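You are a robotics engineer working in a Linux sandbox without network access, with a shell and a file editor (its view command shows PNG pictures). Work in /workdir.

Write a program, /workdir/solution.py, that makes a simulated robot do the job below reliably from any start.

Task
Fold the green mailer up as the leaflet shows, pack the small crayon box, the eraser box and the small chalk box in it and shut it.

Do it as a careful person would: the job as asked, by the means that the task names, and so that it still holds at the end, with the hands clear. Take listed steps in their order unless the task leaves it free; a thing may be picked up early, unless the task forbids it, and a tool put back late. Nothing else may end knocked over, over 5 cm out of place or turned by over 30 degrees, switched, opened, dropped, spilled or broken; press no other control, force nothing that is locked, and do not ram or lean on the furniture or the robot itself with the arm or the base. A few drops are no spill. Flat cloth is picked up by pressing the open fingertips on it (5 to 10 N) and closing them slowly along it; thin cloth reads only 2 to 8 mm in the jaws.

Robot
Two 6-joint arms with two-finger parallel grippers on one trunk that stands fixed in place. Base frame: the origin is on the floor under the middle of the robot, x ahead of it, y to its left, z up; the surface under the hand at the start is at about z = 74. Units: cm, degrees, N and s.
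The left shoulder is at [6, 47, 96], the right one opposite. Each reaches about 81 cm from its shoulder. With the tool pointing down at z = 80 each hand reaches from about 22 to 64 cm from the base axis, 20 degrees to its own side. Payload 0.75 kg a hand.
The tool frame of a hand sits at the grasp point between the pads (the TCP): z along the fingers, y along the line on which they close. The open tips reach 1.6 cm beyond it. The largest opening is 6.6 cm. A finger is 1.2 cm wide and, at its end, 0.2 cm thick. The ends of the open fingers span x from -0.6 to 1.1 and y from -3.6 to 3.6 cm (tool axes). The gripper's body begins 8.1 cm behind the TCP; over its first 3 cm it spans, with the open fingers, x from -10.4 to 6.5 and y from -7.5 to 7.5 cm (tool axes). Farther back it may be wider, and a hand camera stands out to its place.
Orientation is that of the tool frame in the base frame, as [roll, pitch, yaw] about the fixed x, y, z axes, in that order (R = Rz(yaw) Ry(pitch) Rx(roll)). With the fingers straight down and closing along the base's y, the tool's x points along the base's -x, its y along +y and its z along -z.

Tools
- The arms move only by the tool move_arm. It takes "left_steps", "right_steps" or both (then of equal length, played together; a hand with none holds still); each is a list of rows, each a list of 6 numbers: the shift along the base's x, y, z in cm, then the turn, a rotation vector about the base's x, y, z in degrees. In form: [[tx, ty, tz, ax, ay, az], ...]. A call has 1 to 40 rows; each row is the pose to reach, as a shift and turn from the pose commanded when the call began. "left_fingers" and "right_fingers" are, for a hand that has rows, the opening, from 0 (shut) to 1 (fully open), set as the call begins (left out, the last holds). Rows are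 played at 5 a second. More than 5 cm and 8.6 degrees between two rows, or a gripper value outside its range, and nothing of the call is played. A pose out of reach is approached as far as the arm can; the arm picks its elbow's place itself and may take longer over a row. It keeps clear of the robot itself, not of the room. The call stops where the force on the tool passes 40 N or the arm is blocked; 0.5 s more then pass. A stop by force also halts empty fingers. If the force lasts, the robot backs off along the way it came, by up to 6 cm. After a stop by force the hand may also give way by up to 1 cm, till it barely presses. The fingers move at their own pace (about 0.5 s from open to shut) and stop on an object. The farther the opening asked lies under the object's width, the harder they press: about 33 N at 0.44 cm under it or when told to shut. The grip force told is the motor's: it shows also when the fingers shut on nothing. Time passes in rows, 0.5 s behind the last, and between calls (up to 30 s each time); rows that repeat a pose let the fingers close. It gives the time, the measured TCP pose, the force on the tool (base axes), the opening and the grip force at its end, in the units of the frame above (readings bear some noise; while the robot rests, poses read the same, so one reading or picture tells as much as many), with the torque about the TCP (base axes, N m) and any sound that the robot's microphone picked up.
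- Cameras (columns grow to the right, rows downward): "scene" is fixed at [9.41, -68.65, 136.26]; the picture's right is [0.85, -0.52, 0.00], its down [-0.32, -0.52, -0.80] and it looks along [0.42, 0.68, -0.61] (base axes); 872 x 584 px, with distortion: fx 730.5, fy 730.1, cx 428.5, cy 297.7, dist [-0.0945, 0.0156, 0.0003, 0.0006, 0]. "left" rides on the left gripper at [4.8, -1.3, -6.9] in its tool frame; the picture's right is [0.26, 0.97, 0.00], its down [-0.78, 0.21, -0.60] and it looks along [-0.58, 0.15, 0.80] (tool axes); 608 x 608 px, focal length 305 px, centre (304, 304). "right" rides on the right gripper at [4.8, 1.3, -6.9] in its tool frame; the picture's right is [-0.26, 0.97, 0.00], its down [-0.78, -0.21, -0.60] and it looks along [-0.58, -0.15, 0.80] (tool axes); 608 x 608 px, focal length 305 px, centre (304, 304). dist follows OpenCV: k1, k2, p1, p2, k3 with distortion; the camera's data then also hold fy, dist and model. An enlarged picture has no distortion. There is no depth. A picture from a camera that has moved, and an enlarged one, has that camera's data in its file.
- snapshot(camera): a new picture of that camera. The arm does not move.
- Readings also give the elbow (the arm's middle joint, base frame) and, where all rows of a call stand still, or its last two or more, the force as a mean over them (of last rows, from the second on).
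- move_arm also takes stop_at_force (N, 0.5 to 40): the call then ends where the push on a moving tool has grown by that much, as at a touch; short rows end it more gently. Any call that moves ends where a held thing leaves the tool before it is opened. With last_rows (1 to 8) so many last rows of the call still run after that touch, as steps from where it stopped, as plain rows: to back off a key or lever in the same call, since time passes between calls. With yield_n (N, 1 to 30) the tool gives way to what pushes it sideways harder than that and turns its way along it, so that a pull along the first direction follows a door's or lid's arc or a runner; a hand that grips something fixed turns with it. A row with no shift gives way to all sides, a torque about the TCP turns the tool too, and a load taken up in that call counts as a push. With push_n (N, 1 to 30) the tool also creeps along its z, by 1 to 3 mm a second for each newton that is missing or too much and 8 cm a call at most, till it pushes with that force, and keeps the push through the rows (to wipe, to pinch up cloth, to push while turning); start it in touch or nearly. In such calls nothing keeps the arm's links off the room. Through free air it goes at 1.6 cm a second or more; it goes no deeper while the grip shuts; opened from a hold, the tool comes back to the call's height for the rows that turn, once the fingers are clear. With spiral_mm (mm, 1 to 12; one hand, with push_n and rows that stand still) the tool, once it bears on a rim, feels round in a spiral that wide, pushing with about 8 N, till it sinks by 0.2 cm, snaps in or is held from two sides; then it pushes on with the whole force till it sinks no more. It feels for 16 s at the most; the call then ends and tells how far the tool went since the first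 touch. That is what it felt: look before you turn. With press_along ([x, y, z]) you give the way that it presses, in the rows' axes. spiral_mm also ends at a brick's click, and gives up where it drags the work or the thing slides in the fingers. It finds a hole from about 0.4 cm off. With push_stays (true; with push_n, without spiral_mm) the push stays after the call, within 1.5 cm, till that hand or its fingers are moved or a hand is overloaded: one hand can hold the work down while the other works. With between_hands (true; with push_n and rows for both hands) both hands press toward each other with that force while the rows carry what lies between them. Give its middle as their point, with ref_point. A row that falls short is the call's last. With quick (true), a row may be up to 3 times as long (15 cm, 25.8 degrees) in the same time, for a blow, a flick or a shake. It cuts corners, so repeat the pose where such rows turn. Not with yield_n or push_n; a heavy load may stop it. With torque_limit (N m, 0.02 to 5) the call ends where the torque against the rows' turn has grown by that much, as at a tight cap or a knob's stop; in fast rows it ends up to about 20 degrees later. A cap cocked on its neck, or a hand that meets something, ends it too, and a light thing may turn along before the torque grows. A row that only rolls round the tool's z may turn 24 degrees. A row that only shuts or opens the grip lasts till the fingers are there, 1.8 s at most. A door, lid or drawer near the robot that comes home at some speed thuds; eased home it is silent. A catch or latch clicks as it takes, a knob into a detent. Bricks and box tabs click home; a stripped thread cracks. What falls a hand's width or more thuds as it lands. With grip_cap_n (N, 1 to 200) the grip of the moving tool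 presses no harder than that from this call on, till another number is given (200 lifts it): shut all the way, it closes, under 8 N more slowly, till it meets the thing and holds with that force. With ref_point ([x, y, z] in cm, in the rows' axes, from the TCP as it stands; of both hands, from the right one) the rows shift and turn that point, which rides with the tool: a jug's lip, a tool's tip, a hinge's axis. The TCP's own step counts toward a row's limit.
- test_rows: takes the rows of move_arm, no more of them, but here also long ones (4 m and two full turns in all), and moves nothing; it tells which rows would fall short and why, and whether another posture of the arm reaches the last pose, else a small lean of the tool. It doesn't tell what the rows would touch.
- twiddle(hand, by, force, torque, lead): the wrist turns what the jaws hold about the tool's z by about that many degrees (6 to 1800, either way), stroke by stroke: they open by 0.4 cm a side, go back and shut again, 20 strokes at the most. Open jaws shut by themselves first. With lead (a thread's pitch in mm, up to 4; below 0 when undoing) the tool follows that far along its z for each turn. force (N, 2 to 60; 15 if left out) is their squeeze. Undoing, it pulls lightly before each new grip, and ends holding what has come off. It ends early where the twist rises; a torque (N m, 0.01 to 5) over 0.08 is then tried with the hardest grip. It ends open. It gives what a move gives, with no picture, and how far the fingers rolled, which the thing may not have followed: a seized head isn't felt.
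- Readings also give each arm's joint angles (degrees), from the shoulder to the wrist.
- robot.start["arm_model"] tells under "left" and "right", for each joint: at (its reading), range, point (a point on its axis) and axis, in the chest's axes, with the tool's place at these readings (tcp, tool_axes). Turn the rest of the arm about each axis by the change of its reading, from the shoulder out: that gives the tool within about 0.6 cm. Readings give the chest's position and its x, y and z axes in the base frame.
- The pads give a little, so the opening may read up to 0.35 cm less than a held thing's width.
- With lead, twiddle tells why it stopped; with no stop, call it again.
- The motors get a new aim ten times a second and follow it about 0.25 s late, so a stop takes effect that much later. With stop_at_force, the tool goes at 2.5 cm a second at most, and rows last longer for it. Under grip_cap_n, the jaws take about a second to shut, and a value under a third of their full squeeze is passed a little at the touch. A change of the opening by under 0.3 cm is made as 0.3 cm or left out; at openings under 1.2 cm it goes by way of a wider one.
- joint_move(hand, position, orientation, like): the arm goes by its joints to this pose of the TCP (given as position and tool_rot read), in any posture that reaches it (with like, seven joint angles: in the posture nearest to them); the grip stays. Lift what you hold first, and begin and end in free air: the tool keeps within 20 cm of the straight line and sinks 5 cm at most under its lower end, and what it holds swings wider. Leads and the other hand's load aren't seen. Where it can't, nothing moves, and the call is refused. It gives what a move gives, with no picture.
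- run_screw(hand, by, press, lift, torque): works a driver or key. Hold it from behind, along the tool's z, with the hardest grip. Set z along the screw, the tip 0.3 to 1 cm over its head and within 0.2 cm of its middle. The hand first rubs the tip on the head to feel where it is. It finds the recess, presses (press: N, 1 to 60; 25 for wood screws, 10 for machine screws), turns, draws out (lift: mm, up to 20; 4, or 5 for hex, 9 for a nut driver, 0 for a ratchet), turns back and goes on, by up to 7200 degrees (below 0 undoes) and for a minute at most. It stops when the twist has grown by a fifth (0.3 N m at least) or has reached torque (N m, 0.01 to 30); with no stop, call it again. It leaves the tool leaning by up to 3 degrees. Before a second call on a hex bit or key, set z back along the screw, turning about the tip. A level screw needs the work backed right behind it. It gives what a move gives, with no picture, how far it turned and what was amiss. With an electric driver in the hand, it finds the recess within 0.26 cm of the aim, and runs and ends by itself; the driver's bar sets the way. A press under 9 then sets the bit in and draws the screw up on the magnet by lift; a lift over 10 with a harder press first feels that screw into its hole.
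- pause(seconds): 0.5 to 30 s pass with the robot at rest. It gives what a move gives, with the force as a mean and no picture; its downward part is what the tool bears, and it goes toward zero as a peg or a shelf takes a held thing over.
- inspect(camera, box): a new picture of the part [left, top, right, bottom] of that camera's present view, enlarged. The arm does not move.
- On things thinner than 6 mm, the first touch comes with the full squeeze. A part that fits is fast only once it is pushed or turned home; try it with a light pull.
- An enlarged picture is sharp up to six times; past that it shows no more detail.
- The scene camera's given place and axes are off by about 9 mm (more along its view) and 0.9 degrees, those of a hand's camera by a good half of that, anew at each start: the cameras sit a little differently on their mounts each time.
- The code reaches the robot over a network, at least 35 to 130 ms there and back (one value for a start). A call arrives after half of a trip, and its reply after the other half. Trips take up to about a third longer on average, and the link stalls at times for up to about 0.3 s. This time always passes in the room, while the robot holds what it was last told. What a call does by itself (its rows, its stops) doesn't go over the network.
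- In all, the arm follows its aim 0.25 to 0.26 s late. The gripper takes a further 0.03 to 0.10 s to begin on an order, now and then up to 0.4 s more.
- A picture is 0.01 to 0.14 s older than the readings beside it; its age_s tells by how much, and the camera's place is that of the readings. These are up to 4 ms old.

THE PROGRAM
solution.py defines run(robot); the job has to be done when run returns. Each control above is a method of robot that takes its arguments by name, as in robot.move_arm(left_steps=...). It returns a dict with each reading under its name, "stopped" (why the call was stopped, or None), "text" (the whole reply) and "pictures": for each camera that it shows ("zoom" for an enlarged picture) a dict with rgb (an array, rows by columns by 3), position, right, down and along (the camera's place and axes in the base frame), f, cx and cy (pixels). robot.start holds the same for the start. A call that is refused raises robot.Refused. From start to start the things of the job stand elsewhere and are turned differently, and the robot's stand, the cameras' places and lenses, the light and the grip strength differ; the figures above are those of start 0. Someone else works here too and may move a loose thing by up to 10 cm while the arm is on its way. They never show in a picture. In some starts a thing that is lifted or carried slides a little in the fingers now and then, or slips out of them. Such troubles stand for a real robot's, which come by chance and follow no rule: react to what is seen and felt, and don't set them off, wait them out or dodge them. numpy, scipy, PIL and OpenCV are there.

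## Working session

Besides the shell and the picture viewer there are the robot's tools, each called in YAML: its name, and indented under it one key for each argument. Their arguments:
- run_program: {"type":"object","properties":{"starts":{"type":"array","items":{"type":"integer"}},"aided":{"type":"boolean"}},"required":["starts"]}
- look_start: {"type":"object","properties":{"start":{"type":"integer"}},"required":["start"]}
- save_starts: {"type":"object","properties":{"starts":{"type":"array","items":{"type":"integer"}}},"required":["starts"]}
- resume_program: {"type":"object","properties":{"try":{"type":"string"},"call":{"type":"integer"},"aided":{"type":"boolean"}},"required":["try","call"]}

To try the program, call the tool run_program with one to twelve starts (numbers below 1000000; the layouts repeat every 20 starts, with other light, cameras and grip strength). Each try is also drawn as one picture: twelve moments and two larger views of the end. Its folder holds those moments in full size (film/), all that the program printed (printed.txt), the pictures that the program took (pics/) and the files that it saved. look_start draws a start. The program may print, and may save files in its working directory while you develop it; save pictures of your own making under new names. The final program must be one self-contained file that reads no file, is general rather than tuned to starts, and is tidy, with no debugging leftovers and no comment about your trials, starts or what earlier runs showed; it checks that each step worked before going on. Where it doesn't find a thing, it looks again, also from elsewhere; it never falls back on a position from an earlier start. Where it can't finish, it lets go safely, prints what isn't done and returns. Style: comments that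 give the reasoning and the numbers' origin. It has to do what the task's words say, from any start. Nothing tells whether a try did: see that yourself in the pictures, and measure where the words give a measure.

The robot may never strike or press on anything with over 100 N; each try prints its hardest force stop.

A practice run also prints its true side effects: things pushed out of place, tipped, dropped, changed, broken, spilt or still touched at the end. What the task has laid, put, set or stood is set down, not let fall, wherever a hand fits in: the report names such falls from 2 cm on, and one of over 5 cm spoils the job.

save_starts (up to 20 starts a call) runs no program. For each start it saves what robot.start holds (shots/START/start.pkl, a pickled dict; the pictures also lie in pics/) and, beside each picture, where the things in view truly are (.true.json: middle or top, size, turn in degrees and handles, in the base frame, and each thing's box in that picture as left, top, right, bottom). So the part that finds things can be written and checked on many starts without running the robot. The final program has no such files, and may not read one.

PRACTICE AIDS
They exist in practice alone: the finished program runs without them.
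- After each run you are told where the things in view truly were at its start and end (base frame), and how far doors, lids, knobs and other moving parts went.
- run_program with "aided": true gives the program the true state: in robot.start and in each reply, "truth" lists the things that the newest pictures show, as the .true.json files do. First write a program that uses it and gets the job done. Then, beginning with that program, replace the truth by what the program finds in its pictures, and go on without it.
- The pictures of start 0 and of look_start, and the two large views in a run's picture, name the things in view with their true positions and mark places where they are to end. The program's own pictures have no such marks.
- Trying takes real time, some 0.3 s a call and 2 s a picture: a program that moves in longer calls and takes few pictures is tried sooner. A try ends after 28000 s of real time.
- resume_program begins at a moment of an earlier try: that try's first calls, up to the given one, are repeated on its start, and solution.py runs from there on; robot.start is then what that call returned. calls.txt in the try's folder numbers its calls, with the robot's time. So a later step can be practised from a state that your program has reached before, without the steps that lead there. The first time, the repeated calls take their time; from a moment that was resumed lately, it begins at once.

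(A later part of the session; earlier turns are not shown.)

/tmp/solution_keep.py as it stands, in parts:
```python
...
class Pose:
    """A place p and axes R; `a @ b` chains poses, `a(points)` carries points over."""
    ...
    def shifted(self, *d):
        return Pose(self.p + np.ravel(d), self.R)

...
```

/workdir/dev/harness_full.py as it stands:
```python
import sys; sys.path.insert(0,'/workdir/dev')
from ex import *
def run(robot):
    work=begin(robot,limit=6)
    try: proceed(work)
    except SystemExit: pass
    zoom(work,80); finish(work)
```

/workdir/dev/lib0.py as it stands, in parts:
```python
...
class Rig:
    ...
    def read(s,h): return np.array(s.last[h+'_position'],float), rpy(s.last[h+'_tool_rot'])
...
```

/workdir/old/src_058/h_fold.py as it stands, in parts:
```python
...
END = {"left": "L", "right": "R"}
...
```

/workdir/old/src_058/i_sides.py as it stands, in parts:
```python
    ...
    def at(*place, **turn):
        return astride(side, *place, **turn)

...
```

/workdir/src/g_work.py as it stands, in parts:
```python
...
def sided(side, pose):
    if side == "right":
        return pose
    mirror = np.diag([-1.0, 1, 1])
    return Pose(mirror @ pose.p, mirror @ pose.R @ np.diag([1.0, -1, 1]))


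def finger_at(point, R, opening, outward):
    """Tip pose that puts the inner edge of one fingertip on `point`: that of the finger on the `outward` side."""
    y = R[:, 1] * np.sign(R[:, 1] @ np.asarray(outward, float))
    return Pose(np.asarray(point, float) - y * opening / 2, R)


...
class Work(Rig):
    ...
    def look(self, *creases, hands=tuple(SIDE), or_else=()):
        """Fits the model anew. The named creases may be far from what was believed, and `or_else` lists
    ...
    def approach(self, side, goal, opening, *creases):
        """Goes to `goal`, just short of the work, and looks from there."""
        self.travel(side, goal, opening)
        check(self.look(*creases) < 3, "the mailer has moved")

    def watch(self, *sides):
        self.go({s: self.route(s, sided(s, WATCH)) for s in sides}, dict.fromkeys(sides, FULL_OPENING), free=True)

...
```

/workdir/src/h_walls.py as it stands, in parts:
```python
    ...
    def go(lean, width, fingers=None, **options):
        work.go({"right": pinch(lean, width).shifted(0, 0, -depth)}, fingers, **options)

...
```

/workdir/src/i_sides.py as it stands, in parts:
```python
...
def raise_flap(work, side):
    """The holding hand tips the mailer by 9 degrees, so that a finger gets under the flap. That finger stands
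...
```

View /workdir/runs/107_start210/film.png

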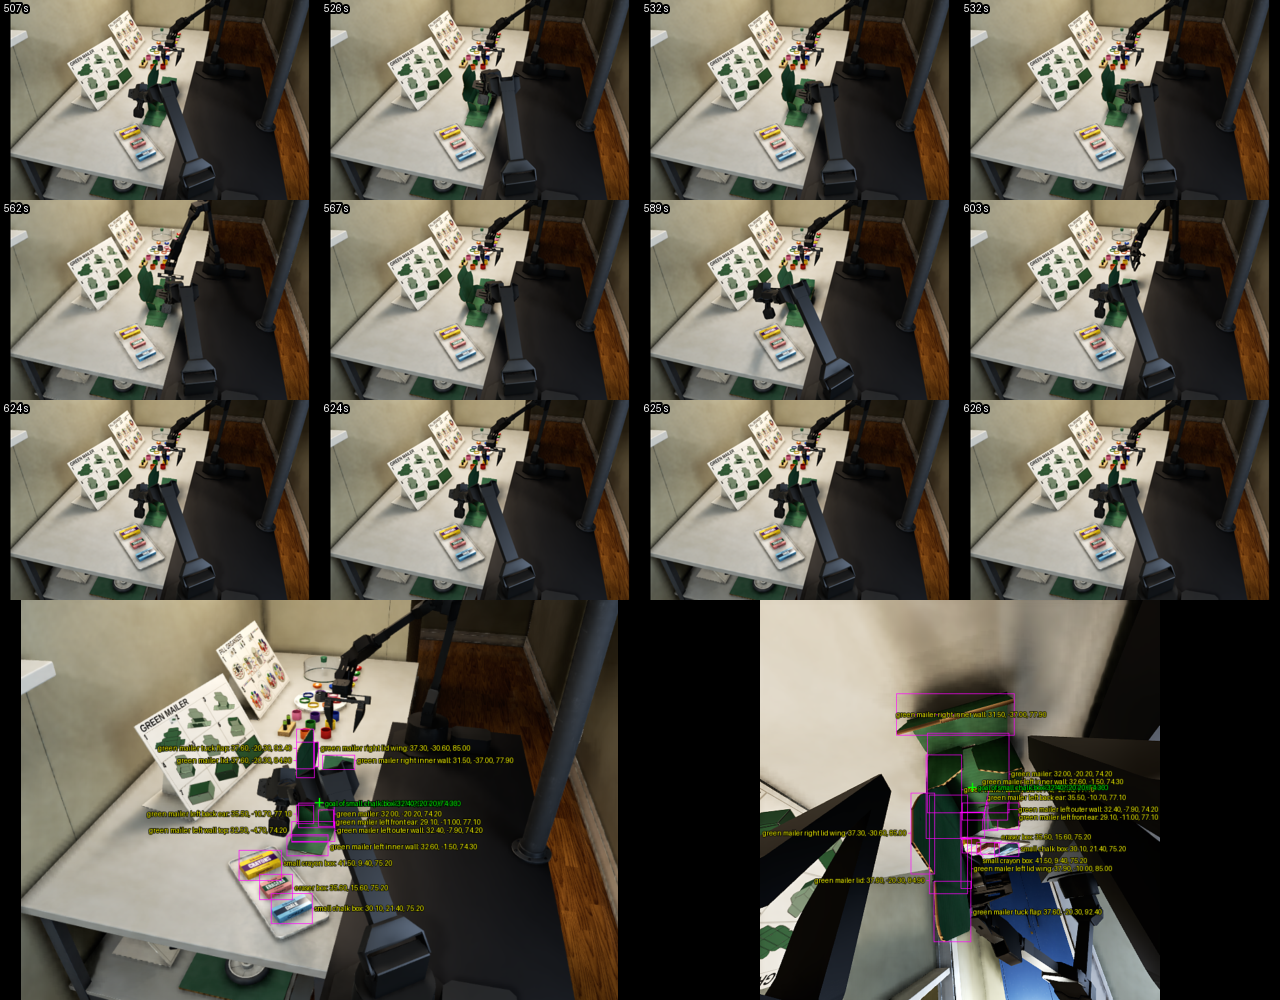

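```bash
cd /workdir; sed -n '/^def under_flap/,/^def astride/p' old/src_088/i_sides.py; cat src/d_hands.py src/e_rig.py
```

```text
def under_flap(side, x, z):
    return sided(side, finger_at((x, -1.5, z), ry(45) @ CAM_FRONT, FULL_OPENING, (1, 0, 0)))


def raise_flap(work, side):
    """The holding hand tips the mailer by 9 degrees, so that a finger gets under the flap. That finger stands
    the outer wall up and bends the rest over its top. It pushes close to the top, so that the first of the two
    creases there takes the fold: only then will the inner wall reach down to its slot."""
    holder, end = OTHER[side], END[side]
    work.approach(side, under_flap(side, 24, 8), FULL_OPENING, "front")
    level, edge = work.at(holder), vec(-9.3, 0, 0)
    tipped = sided(side, Pose(edge, ry(-9)) @ Pose(-edge) @ sided(side, level.shifted(0, 0, 0.5)))
    work.go({holder: tipped, side: under_flap(side, 24.5, 2.6)}, step=1.5)
    work.go({side: under_flap(side, 18, 1.9)}, step=1.5)
    # The fingertip stays at nearly one spot of the flap, bent or not: sliding down it, it would buckle the flap.
    bent = dict(topR=work.angles["top" + end], innerR=work.angles["inner" + end])
    arc = [under_flap(side, *folded({"outerR": a, **bent})["innerR"]((spot, 0, 0))[::2])
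           for a, spot in ((18, 18.1), (38, 17.9), (55, 17.7), (72, 17.6), (88, 17.6))]
    over = [under_flap(side, 9.3 - 2.7 * sin(a), 5.84 + 2.7 * cos(a)) for a in (25, 50, 75, 96)]
    work.go({holder: level, side: arc[0]}, step=1)
    work.go({side: arc[1:] + over}, step=1.5)
    work.go({side: over[-1].shifted(work.lag(side, 0.5) * (1, 0, 1))}, rest=SETTING_ROWS)
    work.go({side: [under_flap(side, *k) for k in ((7.4, 7.7), (9.3, 8.4), (13, 7.5), (19, 8))]}, step=2.5, free=True)
    work.angles.update({"outer" + end: 50, "top" + end: 55, "inner" + end: 8})
    work.watch(side)
    work.look("front", *(name + end for name in ("outer", "top", "inner")))


def astride(side, x, z, opening=FULL_OPENING, lean=0, roll=0, finger=-1):
from c_vision import *

# ----------------------------------------------------------------------------------------------
# The hands: where they truly are, and how to get them where they should be
# ----------------------------------------------------------------------------------------------
# All planning is done for the "tip" pose: the tool's axes, with the origin in the middle between
# the very ends of the fingers.

NOMINAL_TIP = Pose((0.35, 0, 1.7))

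# The ends of the fingers' rail, the camera, and the bracket opposite to it.
GRIPPER_CORNERS = np.array([(x, y, -9.3) for x in (-2.8, 2) for y in (-7.5, 7.5)] + [(6.1, 0, -9.6), (-11.5, 0, -12)])

# Standard deviations of what differs anew at each start: joint zeros (degrees), the arm's foot and
# the camera's mount (cm, degrees).
ERROR_SPREAD = np.r_[[1.0, 1.0, 1.0, 2.5, 2.5, 3.0], [0.6] * 3, [0.4] * 3, [0.6] * 3, [0.6] * 3]


def give(side, q):
    """How far each joint sags under the arm's weight, and how far friction makes it trail its command
    (degrees; fitted to commands and readings). The shoulder's grow with the arm's overhang."""
    overhang = np.linalg.norm((forward(side, q)((0, 0, -11)) - shoulder(side))[:2]) / 50
    return vec(0, 1.4 * overhang, 0.41, 0, 0, 0), vec(0.34, 0.06 + 0.7 * overhang, 0.46, 0.13, 0.1, 0.32)


class Hand:
    """Commands lead the joints by what they sag and trail. The commanded pose, which the robot doesn't
    tell, and a factor on the friction are learnt from the readings."""

    def __init__(self, side, reply):
        self.side = side
        self.errors = np.zeros(len(ERROR_SPREAD))
        self.take(reply)
        self.mount = self.reading.inv() @ View(reply["pictures"][side]).pose
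        self.tip_in_camera = self.mount.inv() @ NOMINAL_TIP
        self.friction = 1.0
        self.doubt = np.diag([0] * 6 + [0.2]) ** 2
        self.halted()

    def take(self, reply):
        roll, pitch, yaw = reply[self.side + "_tool_rot"]
        self.reading = Pose(reply[self.side + "_position"], rz(yaw) @ ry(pitch) @ rx(roll))
        self.joints = inverse(self.side, self.reading)
        self.opening = reply[self.side + "_grip_width"]
        self.force = vec(*reply.get(self.side + "_mean force", reply[self.side + "_force"]))

    def foot(self, errors):
        at = Pose(shoulder(self.side))
        return at @ nudge(errors[6:12]) @ at.inv()

    def camera_at(self, joints, errors=None):
        e = self.errors if errors is None else errors
        return self.foot(e) @ forward(self.side, joints + e[:6]) @ self.mount @ nudge(e[12:])

    @property
    def tip(self):
        return self.camera_at(self.joints) @ self.tip_in_camera

    def tool_for(self, tip):
        return self.foot(self.errors).inv() @ tip @ (self.mount @ nudge(self.errors[12:]) @ self.tip_in_camera).inv()

    def joints_for(self, tip):
        return inverse(self.side, self.tool_for(tip)) - self.errors[:6]

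    def swing(self, start, goal):
        """Waypoints on the way that the joints take by themselves: it turns the wrist the way that it can."""
        a, b = self.joints_for(start), self.joints_for(goal)
        n = 1 + int(np.abs(b - a).max() / 30)
        return [Pose(start.toward(goal, k / n).p, (self.camera_at(a + (b - a) * k / n) @ self.tip_in_camera).R)
                for k in range(1, n + 1)]

    def reaches(self, tip):
        """Short of the stretched elbow (60.6 cm), of the straight wrist, of the rolls' stops and of
        the robot's platform, which ends at x = 17 and z = 83."""
        q, (x, _, z) = self.joints_for(tip), tip(GRIPPER_CORNERS).T
        return (wrist_distance(self.side, self.tool_for(tip)) < 59 and q[1] < 66 and 14 < q[4] < 122
                and max(abs(q[3]), abs(q[5])) < 170 and np.all((x > 18.7) | (z > 84.7)))

    def depth(self, force):
        """How far below a thing the aim has to lie to press on it with that force. The soft shoulder
        gives 36 N a cm with the hand 32 cm out, and a quarter of that twice as far out."""
        return force * np.sum((self.aim.p - shoulder(self.side))[:2] ** 2) / 36000

    def rows(self, tips):
        """The rows of a call that takes the tip through `tips`, which count as commanded from now on."""
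        before, first, rows = self.joints_for(self.aim), self.command, []
        for tip in tips:
            q = self.joints_for(tip)
            sag, play = give(self.side, q)
            self.lead = np.clip(self.lead + (q - before) / 0.08, -1, 1)
            wanted = forward(self.side, q - sag + self.lead * play * self.friction)
            # Where joints reverse, the lead adds to the step; what exceeds a row's limits is left to the next row.
            self.command = self.command.toward(wanted, 1 / max(1, *(self.command.gap(wanted) / vec(4.9, 8.4))))
            rows.append([*map(float, self.command.p - first.p), *map(float, rotvec(self.command.R @ first.R.T))])
            before = q
        way = vec(1, 0.3) @ self.aim.gap(tips[-1])
        self.doubt += np.diag(vec(1, 1, 1.5, 2, 2, 2, 0.2) * (0.025 + 0.002 * way)) ** 2
        self.aim = tips[-1]
        return rows

    def learn(self):
        """At rest in free air: a Kalman step on how far the reading is from the expected one."""
        def apart(a, b):
            return np.r_[a.p - b.p, rotvec(b.R.T @ a.R)]

        q = self.joints_for(self.aim)
        sag, play = give(self.side, q)
        expected = forward(self.side, q)
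        H = np.c_[np.eye(6), apart(forward(self.side, q - np.trunc(self.lead) * play), expected)]
        gain = self.doubt @ H.T @ np.linalg.inv(H @ self.doubt @ H.T + np.diag([0.07] * 3 + [0.25] * 3) ** 2)
        x = gain @ apart(self.reading, expected)
        self.doubt -= gain @ H @ self.doubt
        self.command = Pose(self.command.p + x[:3], self.command.R @ rot(x[3:6]))
        self.friction = np.clip(self.friction + x[6], 0.5, 1.6)
        self.aim = self.tip

    def halted(self):
        """After a stop the command is anchored anew, so that it holds the hand where it has got to."""
        self.command = forward(self.side, self.joints - give(self.side, self.joints)[0])
        self.aim, self.lead = self.tip, np.zeros(6)
        self.doubt += np.diag([0.5] * 3 + [0.7] * 3 + [0]) ** 2


def calibrate(hands, sightings, blank):
    """Least squares for both arms' errors and the blank's pose. A sighting is (side, joint readings,
    the camera's pose over the blank as the picture gives it, weights of that pose)."""
    n = len(ERROR_SPREAD)
    sides = list(hands)

    def split(x):
        return {s: x[3 + i * n:3 + (i + 1) * n] for i, s in enumerate(sides)}

    def misfit(x):
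        errors, over = split(x), on_table(*x[:3]).inv()
        out = [e / ERROR_SPREAD for e in errors.values()]
        for side, joints, seen, weights in sightings:
            camera = over @ hands[side].camera_at(joints, errors[side])
            out.append(weights @ np.r_[camera.p - seen.p, rotvec(camera.R @ seen.R.T)])
        return np.concatenate(out)

    start = np.r_[blank.p[:2], blank.yaw, np.concatenate([hands[s].errors for s in sides])]
    result = least_squares(misfit, start, loss="soft_l1", f_scale=2.0, max_nfev=25)
    for side, errors in split(result.x).items():
        hands[side].errors = errors
    return on_table(*result.x[:3])
from d_hands import *

# ----------------------------------------------------------------------------------------------
# Moving and looking
# ----------------------------------------------------------------------------------------------


class Trouble(Exception):
    """A step did not work."""


def check(condition, complaint):
    if not condition:
        raise Trouble(complaint)


def attitude(along, camera_side):
    """Tool axes with the fingers pointing `along` and the hand's camera toward `camera_side`."""
    z = unit(along)
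    x = unit(np.asarray(camera_side, float) - z * (z @ np.asarray(camera_side, float)))
    return np.c_[x, np.cross(z, x), z]


def backed(pose, distance):
    return pose @ Pose((0, 0, -distance))


def strides(length, step, first, last):
    """Shares of a leg done after each row. A path ends slowly, or the joints would coast on."""
    for n in range(1, 1000):
        k = np.arange(n)
        d = np.min([np.full(n, step), 1.2 + 1.2 * k if first else k + step, 0.35 + 0.7 * k[::-1] if last else k + step], 0)
        if d.sum() >= length:
            return np.cumsum(d) / d.sum()


class Rig:
    def __init__(self, robot):
        self.robot = robot
        self.hands = {side: Hand(side, robot.start) for side in SIDE}
        self.scene = View(robot.start["pictures"]["scene"]).pose
        self.holding = {}
        self.heard = ""

    def call(self, name, **arguments):
        try:
            reply = getattr(self.robot, name)(**arguments)
        except self.robot.Refused as refusal:
            raise Trouble(f"{name} was refused: {refusal}") from None
        if "left_position" in reply:
            for hand in self.hands.values():
                hand.take(reply)
        self.heard += "".join(line for line in reply.get("text", "").splitlines() if line.startswith("heard"))
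        return reply

    def move(self, paths, fingers=None, step=4.0, free=False, rest=0, **options):
        """Takes the hands' tips through their waypoints ({side: [poses]}) at `step` cm a row, then
        lets `rest` rows pass. `free` says that they end touching nothing."""
        paths = {s: p if isinstance(p, list) else [p] for s, p in paths.items()}
        legs = max(map(len, paths.values()))
        paths = {s: [self.hands[s].aim] * (1 + legs - len(p)) + p for s, p in paths.items()}
        tips = {s: [] for s in paths}
        for k in range(legs):
            # A row may go 5 cm or turn 8.6 degrees.
            length = np.max([p[k].gap(p[k + 1]) * vec(1, 5 / 8.6) for p in paths.values()])
            for s, p in paths.items():
                tips[s] += [p[k].toward(p[k + 1], t) for t in strides(length, step, k == 0, k == legs - 1)]
        tips = {s: t + t[-1:] * rest for s, t in tips.items()}
        grips = {s + "_fingers": float(np.clip(w / FULL_OPENING, 0, 1)) for s, w in (fingers or {}).items()}
        for _ in range(10):
            if any(tips.values()):
                tips = self.play(tips, {**grips, **options})
        check(not any(tips.values()), "the hands keep being stopped on their way")
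        for s in paths if free else ():
            self.hands[s].learn()

    def play(self, tips, options):
        """One call of at most 40 rows; returns the tip poses that are still to do."""
        before = {s: dict(vars(self.hands[s])) for s in tips}
        try:
            reply = self.call("move_arm", **{s + "_steps": self.hands[s].rows(t[:40]) for s, t in tips.items()}, **options)
        except Trouble:
            for s in tips:
                vars(self.hands[s]).update(before[s])
            raise
        stopped, count = reply["stopped"], len(next(iter(tips.values())))
        short = re.search(r"\(row (\d+):.*?short by ([\d.]+) cm and ([\d.]+) degrees", reply["text"])
        if not stopped and not short:
            return {s: t[40:] for s, t in tips.items()}
        ways = {s: tips.get(s, [self.hands[s].aim] * count) for s in (SIDE if stopped else tips)}
        for s in ways:
            self.hands[s].halted()
        if stopped:
            # Card that slides off a pushing finger counts as a lost load too: both hands then take up their ways again.
            lost = re.search(r"row (\d+) \((\w+) hand\): the held thing left", stopped)
            check(lost and lost[2] not in self.holding, stopped)
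            done = int(lost[1]) - 1
        else:
            # A row that falls short ends the call. If little is missing, the hands go on with the rows beyond it.
            check(float(short[2]) < 1.5 and float(short[3]) < 8, "a pose is out of reach")
            done = last = int(short[1]) - 1
            while done < count and all(near(t[done], t[last], 1.5, 4) for t in ways.values()):
                done += 1
        return {s: [self.hands[s].aim.toward(t[done], k) for k in (0.33, 0.67)] + t[done:]
                for s, t in ways.items() if done < count}

    def view(self, camera):
        view = View(self.call("snapshot", camera=camera)["pictures"][camera])
        view.pose = self.scene if camera == "scene" else self.hands[camera].camera_at(self.hands[camera].joints)
        return view
```

```bash
cd /workdir; cat > /tmp/e.py <<'EOF'
import re
s=open('/workdir/src/i_sides.py').read()
a=s.index('def under_flap'); b=s.index('def astride')
new='''def raise_flap(work, side):
    """The holding hand tips the mailer by 9 degrees, so that a finger gets under the flap. That finger stands
    the outer wall up and bends the rest over its top. It pushes close to the top, so that the first of the two
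    creases there takes the fold: only then will the inner wall reach down to its slot."""
    holder, end = OTHER[side], END[side]

    def under(x, z):
        return sided(side, finger_at((x, -1.5, z), ry(45) @ CAM_FRONT, opening, (1, 0, 0)))

    if work.angles["top" + end] < 15:
        # The fingertip stays at nearly one spot of the flap: sliding down it, it would buckle the flap.
        opening, entry, way_back = FULL_OPENING, (18, 1.9), [(7.4, 7.7), (9.3, 8.4), (13, 7.5), (19, 8)]
        arc = [(9.3 + r * cos(a), r * sin(a)) for a, r in ((18, 8.8), (38, 8.6), (55, 8.4), (72, 8.3), (88, 8.3))]
        arc += [(9.3 - 2.7 * sin(a), 5.84 + 2.7 * cos(a)) for a in (25, 50, 75, 96)]
    else:
        # A crease that has been bent is soft and would yield before the wall rises: shut fingers push the wall itself.
        opening, entry, way_back = 0, (14, 1.3), [(14, 5), (19, 8)]
        arc = [(9.6 + 4.7 * cos(a), 4.7 * sin(a)) for a in (22, 45, 70, 94)]
    work.approach(side, under(24, 8), opening, "front")
    level, edge = work.at(holder), vec(-9.3, 0, 0)
    tipped = sided(side, Pose(edge, ry(-9)) @ Pose(-edge) @ sided(side, level.shifted(0, 0, 0.5)))
    work.go({holder: tipped, side: under(24.5, 2.6)}, step=1.5)
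    work.go({side: under(*entry)}, step=1.5)
    work.go({holder: level, side: under(*arc[0])}, step=1)
    work.go({side: [under(*k) for k in arc[1:]]}, step=1.5)
    work.go({side: under(*arc[-1]).shifted(work.lag(side, 0.5) * (1, 0, 1))}, rest=SETTING_ROWS)
    work.go({side: [under(*k) for k in way_back]}, step=2.5, free=True)
    work.angles.update({"outer" + end: 50, "top" + end: 55, "inner" + end: 8})
    work.watch(side)
    work.look("front", *(name + end for name in ("outer", "top", "inner")))


'''
open('/workdir/src/i_sides.py','w').write(s[:a]+new+s[b:])
EOF
dev/py /tmp/e.py; grep -n under_flap src/*.py; cat solution.py
```

```text
import sys; sys.path.insert(0,'/workdir/dev')
from ex import *
import i_sides
def run(robot):
    work=begin(robot,'104_start210',243,limit=0)
    def stop(*a): raise SystemExit
    try:
        fold_ears(work,"right")
        i_sides.fold_ears=stop
        proceed(work,5,5)
    except SystemExit: pass
    finally: zoom(work,80); finish(work)
```

resume_program:
  try: "104_start210"
  call: 243
  aided: true

```text
start 210: the program ran to its end; ended at 660 s after 69 calls; force stops 0; side effects: kit mailer lid is still touched; kit mailer left dust is still touched; picture: runs/108_start210/film.png
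truly, at the start (base frame, cm): green mailer middle [29.8, -20.5, 74.1], turned -75.0 degrees; small crayon box middle [41.5, 9.4, 75.2], turned -133.0 degrees; green mailer inside top [30.2, -20.4, 74.3], turned -75.0 degrees; eraser box middle [35.6, 15.6, 75.2], turned -133.0 degrees; small chalk box middle [30.1, 21.4, 75.2], turned -133.0 degrees; green mailer back wall middle [37.7, -18.5, 74.1], turned to -0.0 degrees (shut 90.0, open 0.0); green mailer right back ear middle [40.3, -29.4, 74.1], turned to 0.0 degrees (shut 90.0, open 0.0); green mailer right outer wall middle [32.9, -32.4, 74.1], turned to -0.0 degrees (shut 90.0, open 0.0); green mailer lid middle [45.3, -16.5, 74.1], turned to -0.0 degrees (shut 90.0, open 0.0); green mailer front wall middle [22.1, -22.5, 74.1], turned to 0.0 degrees (shut 90.0, open 0.0); green mailer right wall top middle [33.7, -35.5, 74.1], turned to -0.0 degrees (shut 90.0, open 0.0); green mailer right lid wing middle [47.9, -26.5, 74.1], turned to 0.0 degrees (shut 90.0, open 0.0); green mailer left back ear middle [34.7, -7.7, 74.1], turned to 0.0 degrees (shut 90.0, open 0.0); green mailer right front ear middle [25.0, -33.4, 74.1], turned to -0.0 degrees (shut 90.0, open 0.0); green mailer left outer wall middle [26.8, -8.7, 74.1], turned to -0.0 degrees (shut 90.0, open 0.0); green mailer right inner wall middle [34.5, -38.6, 74.1], turned to -0.0 degrees (shut 90.0, open 0.0)
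truly, at the end (base frame, cm): green mailer middle [32.5, -20.3, 74.2], turned -93.0 degrees; small crayon box middle [41.5, 9.4, 75.2], turned -133.0 degrees; green mailer inside top [32.9, -20.3, 74.3], turned -93.0 degrees; eraser box middle [35.6, 15.6, 75.2], turned -133.0 degrees; small chalk box middle [30.1, 21.4, 75.2], turned -133.0 degrees; green mailer left lid wing middle [38.1, -10.2, 85.0], turned to 0.1 degrees (shut 90.0, open 0.0); green mailer right wall top middle [32.1, -29.3, 79.9], turned to 94.2 degrees (shut 90.0, open 0.0); green mailer right lid wing middle [37.2, -30.8, 85.0], turned to 0.3 degrees (shut 90.0, open 0.0); green mailer right outer wall middle [32.1, -29.7, 77.1], turned to 89.5 degrees (shut 90.0, open 0.0); green mailer right inner wall middle [32.1, -28.9, 77.1], turned to 85.1 degrees (shut 90.0, open 0.0); green mailer right front ear middle [29.1, -29.2, 77.0], turned to 89.4 degrees (shut 90.0, open 0.0); green mailer left back ear middle [36.0, -10.9, 77.0], turned to 76.0 degrees (shut 90.0, open 0.0); green mailer right back ear middle [35.1, -29.4, 77.0], turned to 89.4 degrees (shut 90.0, open 0.0); green mailer lid middle [37.7, -20.5, 84.9], turned to 2.7 degrees (shut 90.0, open 0.0); green mailer left front ear middle [29.9, -11.1, 77.0], turned to 88.3 degrees (shut 90.0, open 0.0); green mailer back wall middle [37.7, -20.5, 77.1], turned to 88.6 degrees (shut 90.0, open 0.0)
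truly, parts that move: green mailer back wall turns from 90 (shut) to 0 (open) degrees: -0 at the start, -0 to 88.8 on the way, 88.6 at the end; green mailer right back ear turns from 90 (shut) to 0 (open) degrees: 0 at the start, 0 to 138.2 on the way, 89.4 at the end; green mailer right outer wall turns from 90 (shut) to 0 (open) degrees: -0 at the start, -0 to 90.5 on the way, 89.5 at the end; green mailer lid turns from 90 (shut) to 0 (open) degrees: -0 at the start, -0 to 6.6 on the way, 2.7 at the end; green mailer front wall turns from 90 (shut) to 0 (open) degrees: 0 at the start, 0 to 88.4 on the way, 88.4 at the end; green mailer right wall top turns from 90 (shut) to 0 (open) degrees: -0 at the start, -0 to 94.9 on the way, 94.2 at the end; green mailer right lid wing turns from 90 (shut) to 0 (open) degrees: 0 at the start, 0 to 0.3 on the way, 0.3 at the end; green mailer left back ear turns from 90 (shut) to 0 (open) degrees: 0 at the start, 0 to 76.2 on the way, 76 at the end
```

```bash
cd /workdir; cat runs/108_start210/log.txt | cut -c1-200 | tail -42
```

```text
[247] hold:129  front=84
[250] LOOK hold:129 3 542 0.90  moved [-0.3 -0.2] 2 off [ 0.33 -0.39] -0.6 {'front': (86, 84), 'back': (79, 79)}
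[252] shut_on_card:113 l e[0.2 0.  0.1] F[-1. -1.  0.] w0.19 
[253] hold:139 l e[0.2 0.2 0.7] F[4. 2. 7.] w0.19 
[256] LOOK fold_ears:44 2 529 0.93  moved [0.1 0.2] 1 off [ 0.23 -0.34] -1.1 {'back': (77, 77)}
[257] ear earBR 60.00 0.30
[257] ear earFR 0.00 0.20
[259] fold_ears:48 r e[0.1 0.3 0.1] F[ 2.  3. -2.] w0.0 back=71 earBR=138 topR=83 innerR=6 mailer(32.1,-20.6,74.1,-90,0)
[260] fold_ears:50 r e[0.1 0.2 0.1] F[1. 2. 1.] w0.0 earBR=135
[261] fold_ears:51  earBR=78 topR=47 innerR=1
[263] fold_ears:48 r e[0.  0.1 0. ] F[ 1.  4. -3.] w0.0 earFR=150 mailer(32.3,-20.3,74.1,-88,0)
[264] fold_ears:50 r e[-0.   0.1  0.1] F[ 0.  3. -1.] w0.0 
[265] fold_ears:51  earFR=88
[268] LOOK fold_ears:56 2 526 0.95  moved [-0.  0.] 1 off [ 0.35 -0.32] -0.4 {}
[269] ear earBR 72.00 0.30
[269] ear earFR 84.00 0.30
[269] STEP 5 roll the right side wall
[270] let_go:120 l e[0.1 0.  0.1] F[ 8.  4. -2.] w0.19 front=88
[271] open_and_leave:108 l e[0. 0. 0.] F[-2. -1.  1.] w3.5 front=84
[277] LOOK hold:129 3 678 0.97  moved [0.  0.1] 0 off [ 0.26 -0.32] -1.0 {}
[279] shut_on_card:113 l e[0.1 0.  0. ] F[-4. -2.  2.] w0.19 
[280] hold:139 l e[-0.   0.3  0.8] F[ 5.  3. -0.] w0.19 back=89
[281] hold:146 l e[ 0.4 -0.4  0.8] F[-5. -5.  6.] w0.19 back=86 lid=5 mailer(31.7,-20.3,74.2,-92,0)
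[284] LOOK raise_flap:82 2 367 0.89  moved [-0.1 -0.2] 0 off [ 0.28 -0.17] -1.0 {}
[285] raise_flap:85 l e[ 0.2 -0.1  0.3] F[ 5.  4. -2.] w0.19 | r e[ 0.1  0.2 -0. ] F[-1. -2.  2.] w0.0 outerL=8 mailer(32.1,-20.0,75.6,-92,9)
[286] raise_flap:86 r e[-0.1  0.2  0. ] F[2. 1. 3.] w0.0 outerR=3 topR=55
[287] raise_flap:87 l e[0.1 0.4 0.8] F[-7. -4.  5.] w0.22 | r e[ 0.   0.1 -0.2] F[ 2.  2. -5.] w0.0 back=89 outerL=3 outerR=25 topR=52 mailer(32.1,-20.2,74.9,-93,5)
[288] raise_flap:88 r e[ 0.2  0.2 -0.2] F[ 5. -2.  0.] w0.0 back=85 earBR=90 outerR=90 topR=48 mailer(32.2,-20.2,74.5,-93,2)
[289] raise_flap:89 r e[ 0.4  0.3 -0.2] F[ 6. -1. -3.] w0.0 
[290] raise_flap:90  outerR=50
[293] LOOK raise_flap:93 2 428 0.87  moved [-0.1  0.5] -0 off [ 0.21 -0.12] -1.0 {'topR': (45, 48), 'innerR': (2, 1)}
[296] LOOK fold_side:193 2 424 0.88  moved [0. 0.] -0 off [ 0.23 -0.14] -1.1 {'topR': (42, 48), 'innerR': (4, 1)}
[298] lay_over:114 r e[-0.1  0.1  0.2] F[-2.  0.  6.] w6.6 earFR=93 outerR=85 topR=87 innerR=19 mailer(32.4,-20.3,74.1,-92,0)
[299] roll_flap:160 r e[0.1 0.1 0.2] F[ 4. -1.  5.] w3.97 back=88 earFR=90 outerR=90 topR=94 innerR=48
[300] roll_flap:161 r e[0.2 0.2 0.1] F[ 3. -2.  6.] w2.76 innerR=65
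[301] clamp:133 r e[0.4 0.2 0.3] F[2. 0. 9.] w0.9 topR=71 innerR=110
[302] NOTE heard: click
[302] draw_down:145 r e[0.4 0.2 0.4] F[ 3. -1. 15.] w0.93 topR=80 innerR=100
[303] roll_flap:164 r e[ 0.1 -0.  -0. ] F[-2.  1. -3.] w3.13 front=88
[307] LOOK fold_side:197 2 451 0.95 [416, 426] moved [0.2 0.2] -0 off [ 0.22 -0.36] -0.2 {'front': (92, 88), 'topR': (35, 80)}
[309] press_home:175 r e[-0.3  0.2  0.5] F[ 3. -6. 17.] w0.0 topR=94 innerR=85
[312] END  236s cpu 6 {'move_arm': array([ 47.  , 205.75]), 'snapshot': array([21.  , 23.42]), 'inspect': array([1.  , 1.51])}
```

```bash
cd /workdir; cp -r src old/src_108; cp dev/harness_full.py solution.py
```

```text
(no output)
```

run_program:
  starts: [209,210,211,223,225,226,228,229,230,232,233,239]
  aided: true

```text
start 209: the program ran to its end; ended at 1035 s after 531 calls; force stops 0; side effects: none; picture: runs/109_start209/film.png
truly, at the start (base frame, cm): green mailer middle [41.2, -10.6, 74.1], turned -123.0 degrees; small crayon box middle [38.6, 18.7, 75.2], turned 101.0 degrees; green mailer inside top [41.6, -10.8, 74.3], turned -123.0 degrees; eraser box middle [47.1, 19.9, 75.2], turned 101.0 degrees; small chalk box middle [55.0, 20.9, 75.2], turned 101.0 degrees; green mailer front wall middle [34.5, -6.1, 74.1], turned to 0.0 degrees (shut 90.0, open 0.0); green mailer right front ear middle [28.4, -15.6, 74.1], turned to -0.0 degrees (shut 90.0, open 0.0); supply tray middle [47.1, 19.9, 74.5], turned 98.0 degrees; green mailer right outer wall middle [34.5, -20.8, 74.1], turned to -0.0 degrees (shut 90.0, open 0.0); green mailer left front ear middle [40.8, 3.2, 74.1], turned to -0.0 degrees (shut 90.0, open 0.0); green mailer right wall top middle [32.7, -23.5, 74.1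], turned to -0.0 degrees (shut 90.0, open 0.0); green mailer back wall middle [48.0, -15.0, 74.1], turned to -0.0 degrees (shut 90.0, open 0.0); green mailer left outer wall middle [48.0, -0.3, 74.1], turned to -0.0 degrees (shut 90.0, open 0.0); green mailer right back ear middle [41.6, -24.3, 74.1], turned to 0.0 degrees (shut 90.0, open 0.0); green mailer right inner wall middle [31.0, -26.1, 74.1], turned to -0.0 degrees (shut 90.0, open 0.0); green mailer left wall top middle [49.8, 2.4, 74.1], turned to -0.0 degrees (shut 90.0, open 0.0)
truly, at the end (base frame, cm): green mailer right wall top middle [36.4, -19.3, 79.9], turned to 93.3 degrees (shut 90.0, open 0.0); green mailer left wall top middle [31.2, -2.0, 79.9], turned to 93.7 degrees (shut 90.0, open 0.0); green mailer right outer wall middle [36.5, -19.6, 77.1], turned to 89.5 degrees (shut 90.0, open 0.0); green mailer left outer wall middle [31.1, -1.7, 77.1], turned to 89.5 degrees (shut 90.0, open 0.0); green mailer right inner wall middle [36.3, -18.9, 77.1], turned to 86.0 degrees (shut 90.0, open 0.0); green mailer right lid wing middle [36.2, -18.3, 77.6], turned to 96.5 degrees (shut 90.0, open 0.0); green mailer left inner wall middle [31.4, -2.4, 77.1], turned to 85.6 degrees (shut 90.0, open 0.0); green mailer left lid wing middle [31.6, -2.9, 77.6], turned to 93.7 degrees (shut 90.0, open 0.0); green mailer left front ear middle [28.4, -2.9, 76.9], turned to 89.4 degrees (shut 90.0, open 0.0); green mailer lid middle [33.8, -10.6, 79.7], turned to 91.3 degrees (shut 90.0, open 0.0); green mailer back wall middle [38.7, -9.2, 77.1], turned to 91.3 degrees (shut 90.0, open 0.0); green mailer tuck flap middle [29.1, -12.0, 76.9], turned to 88.2 degrees (shut 90.0, open 0.0); green mailer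 front wall middle [28.8, -12.1, 77.0], turned to 89.1 degrees (shut 90.0, open 0.0); supply tray middle [47.1, 19.9, 74.5], turned 98.0 degrees; day cup middle [56.0, -52.4, 75.5], turned -90.0 degrees; day cup middle [63.0, -50.3, 75.5], turned -90.0 degrees
truly, parts that move: green mailer front wall turns from 90 (shut) to 0 (open) degrees: 0 at the start, 0 to 143.3 on the way, 89.1 at the end; green mailer right front ear turns from 90 (shut) to 0 (open) degrees: -0 at the start, -14.2 to 145.9 on the way, 89.4 at the end; green mailer right outer wall turns from 90 (shut) to 0 (open) degrees: -0 at the start, -0.1 to 90.5 on the way, 89.5 at the end; green mailer left front ear turns from 90 (shut) to 0 (open) degrees: -0 at the start, -14.2 to 153.1 on the way, 89.4 at the end; green mailer right wall top turns from 90 (shut) to 0 (open) degrees: -0 at the start, -0 to 94.2 on the way, 93.3 at the end; green mailer back wall turns from 90 (shut) to 0 (open) degrees: -0 at the start, -0.3 to 139.3 on the way, 91.3 at the end; green mailer left outer wall turns from 90 (shut) to 0 (open) degrees: -0 at the start, -0 to 90.5 on the way, 89.5 at the end; green mailer right back ear turns from 90 (shut) to 0 (open) degrees: 0 at the start, -20.7 to 137.1 on the way, 89.4 at the end

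start 210: the program ran to its end; ended at 1052 s after 513 calls; force stops 0; side effects: none; picture: runs/109_start210/film.png
truly, at the start (base frame, cm): green mailer middle [29.8, -20.5, 74.1], turned -75.0 degrees; small crayon box middle [41.5, 9.4, 75.2], turned -133.0 degrees; green mailer inside top [30.2, -20.4, 74.3], turned -75.0 degrees; eraser box middle [35.6, 15.6, 75.2], turned -133.0 degrees; small chalk box middle [30.1, 21.4, 75.2], turned -133.0 degrees; green mailer back wall middle [37.7, -18.5, 74.1], turned to -0.0 degrees (shut 90.0, open 0.0); green mailer right back ear middle [40.3, -29.4, 74.1], turned to 0.0 degrees (shut 90.0, open 0.0); green mailer right outer wall middle [32.9, -32.4, 74.1], turned to -0.0 degrees (shut 90.0, open 0.0); green mailer lid middle [45.3, -16.5, 74.1], turned to -0.0 degrees (shut 90.0, open 0.0); green mailer front wall middle [22.1, -22.5, 74.1], turned to 0.0 degrees (shut 90.0, open 0.0); green mailer right wall top middle [33.7, -35.5, 74.1], turned to -0.0 degrees (shut 90.0, open 0.0); green mailer right lid wing middle [47.9, -26.5, 74.1], turned to 0.0 degrees (shut 90.0, open 0.0); green mailer left back ear middle [34.7, -7.7, 74.1], turned to 0.0 degrees (shut 90.0, open 0.0); green mailer right front ear middle [25.0, -33.4, 74.1], turned to -0.0 degrees (shut 90.0, open 0.0); green mailer left outer wall middle [26.8, -8.7, 74.1], turned to -0.0 degrees (shut 90.0, open 0.0); green mailer right inner wall middle [34.5, -38.6, 74.1], turned to -0.0 degrees (shut 90.0, open 0.0)
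truly, at the end (base frame, cm): green mailer middle [33.4, -10.4, 74.1], turned -71.0 degrees; green mailer right wall top middle [36.4, -18.9, 79.9], turned to 93.2 degrees (shut 90.0, open 0.0); green mailer left wall top middle [30.5, -1.8, 79.9], turned to 93.7 degrees (shut 90.0, open 0.0); green mailer right outer wall middle [36.5, -19.2, 77.1], turned to 89.5 degrees (shut 90.0, open 0.0); green mailer left outer wall middle [30.4, -1.5, 77.1], turned to 89.5 degrees (shut 90.0, open 0.0); green mailer right inner wall middle [36.3, -18.5, 77.1], turned to 86.1 degrees (shut 90.0, open 0.0); green mailer right lid wing middle [36.2, -18.0, 77.6], turned to 93.3 degrees (shut 90.0, open 0.0); green mailer left inner wall middle [30.6, -2.2, 77.1], turned to 85.6 degrees (shut 90.0, open 0.0); green mailer left lid wing middle [30.9, -2.7, 77.6], turned to 94.1 degrees (shut 90.0, open 0.0); supply tray middle [35.6, 15.6, 74.5], turned -136.0 degrees; green mailer lid middle [33.5, -10.3, 79.7], turned to 91.5 degrees (shut 90.0, open 0.0); green mailer back wall middle [38.2, -8.7, 77.1], turned to 91.2 degrees (shut 90.0, open 0.0); green mailer tuck flap middle [28.8, -12.0, 76.9], turned to 88.1 degrees (shut 90.0, open 0.0); green mailer front wall middle [28.5, -12.1, 77.0], turned to 89.2 degrees (shut 90.0, open 0.0); mailer leaflet middle [69.6, -27.1, 87.3], turned -99.0 degrees; day cup middle [48.0, -60.3, 75.5], turned -90.0 degrees
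truly, parts that move: green mailer back wall turns from 90 (shut) to 0 (open) degrees: -0 at the start, -0 to 138.9 on the way, 91.2 at the end; green mailer right back ear turns from 90 (shut) to 0 (open) degrees: 0 at the start, -21 to 134 on the way, 89.4 at the end; green mailer right outer wall turns from 90 (shut) to 0 (open) degrees: -0 at the start, -0 to 90.5 on the way, 89.5 at the end; green mailer lid turns from 90 (shut) to 0 (open) degrees: -0 at the start, -2.8 to 91.5 on the way, 91.5 at the end; green mailer front wall turns from 90 (shut) to 0 (open) degrees: 0 at the start, 0 to 142 on the way, 89.2 at the end; green mailer right wall top turns from 90 (shut) to 0 (open) degrees: -0 at the start, -0 to 95.2 on the way, 93.2 at the end; green mailer right lid wing turns from 90 (shut) to 0 (open) degrees: 0 at the start, 0 to 159.7 on the way, 93.3 at the end; green mailer left back ear turns from 90 (shut) to 0 (open) degrees: 0 at the start, -1.1 to 134.1 on the way, 89.4 at the end

start 211: the program ran to its end; ended at 1064 s after 568 calls; force stops 0; side effects: none; picture: runs/109_start211/film.png
truly, at the start (base frame, cm): green mailer middle [37.8, -23.2, 74.1], turned -115.0 degrees; small crayon box middle [33.3, 10.4, 75.2], turned 107.0 degrees; green mailer inside top [38.2, -23.4, 74.3], turned -115.0 degrees; eraser box middle [41.7, 12.5, 75.2], turned 107.0 degrees; small chalk box middle [49.4, 14.5, 75.2], turned 107.0 degrees; supply tray middle [41.7, 12.5, 74.5], turned 104.0 degrees; green mailer left front ear middle [35.3, -9.7, 74.1], turned to -0.0 degrees (shut 90.0, open 0.0); green mailer left inner wall middle [45.6, -6.3, 74.1], turned to -0.0 degrees (shut 90.0, open 0.0); green mailer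 left wall top middle [44.3, -9.2, 74.1], turned to -0.0 degrees (shut 90.0, open 0.0); green mailer front wall middle [30.5, -19.9, 74.1], turned to 0.0 degrees (shut 90.0, open 0.0); green mailer left outer wall middle [42.9, -12.1, 74.1], turned to -0.0 degrees (shut 90.0, open 0.0); green mailer back wall middle [45.1, -26.6, 74.1], turned to -0.0 degrees (shut 90.0, open 0.0); green mailer left back ear middle [49.7, -16.3, 74.1], turned to 0.0 degrees (shut 90.0, open 0.0); green mailer right outer wall middle [32.7, -34.3, 74.1], turned to -0.0 degrees (shut 90.0, open 0.0); green mailer right front ear middle [25.9, -30.1, 74.1], turned to -0.0 degrees (shut 90.0, open 0.0); green mailer right back ear middle [40.3, -36.7, 74.1], turned to 0.0 degrees (shut 90.0, open 0.0)
truly, at the end (base frame, cm): green mailer middle [33.6, -10.7, 74.1], turned -73.0 degrees; green mailer right wall top middle [36.2, -19.4, 79.9], turned to 93.2 degrees (shut 90.0, open 0.0); green mailer left wall top middle [31.0, -2.1, 79.9], turned to 93.6 degrees (shut 90.0, open 0.0); green mailer right outer wall middle [36.3, -19.7, 77.1], turned to 89.5 degrees (shut 90.0, open 0.0); green mailer left outer wall middle [30.9, -1.8, 77.1], turned to 89.5 degrees (shut 90.0, open 0.0); green mailer right inner wall middle [36.1, -19.0, 77.1], turned to 86.1 degrees (shut 90.0, open 0.0); green mailer right front ear middle [33.4, -20.2, 76.9], turned to 89.4 degrees (shut 90.0, open 0.0); green mailer right lid wing middle [36.0, -18.3, 77.6], turned to 95.6 degrees (shut 90.0, open 0.0); green mailer left inner wall middle [31.1, -2.5, 77.1], turned to 85.7 degrees (shut 90.0, open 0.0); green mailer left lid wing middle [31.3, -2.9, 77.6], turned to 91.3 degrees (shut 90.0, open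 0.0); green mailer left front ear middle [28.2, -2.9, 76.9], turned to 89.4 degrees (shut 90.0, open 0.0); supply tray middle [41.7, 12.6, 74.5], turned 104.0 degrees; green mailer lid middle [33.6, -10.7, 79.7], turned to 91.4 degrees (shut 90.0, open 0.0); green mailer back wall middle [38.5, -9.2, 77.1], turned to 91.3 degrees (shut 90.0, open 0.0); green mailer tuck flap middle [28.9, -12.1, 76.9], turned to 88.2 degrees (shut 90.0, open 0.0); green mailer front wall middle [28.6, -12.2, 77.0], turned to 89.1 degrees (shut 90.0, open 0.0)
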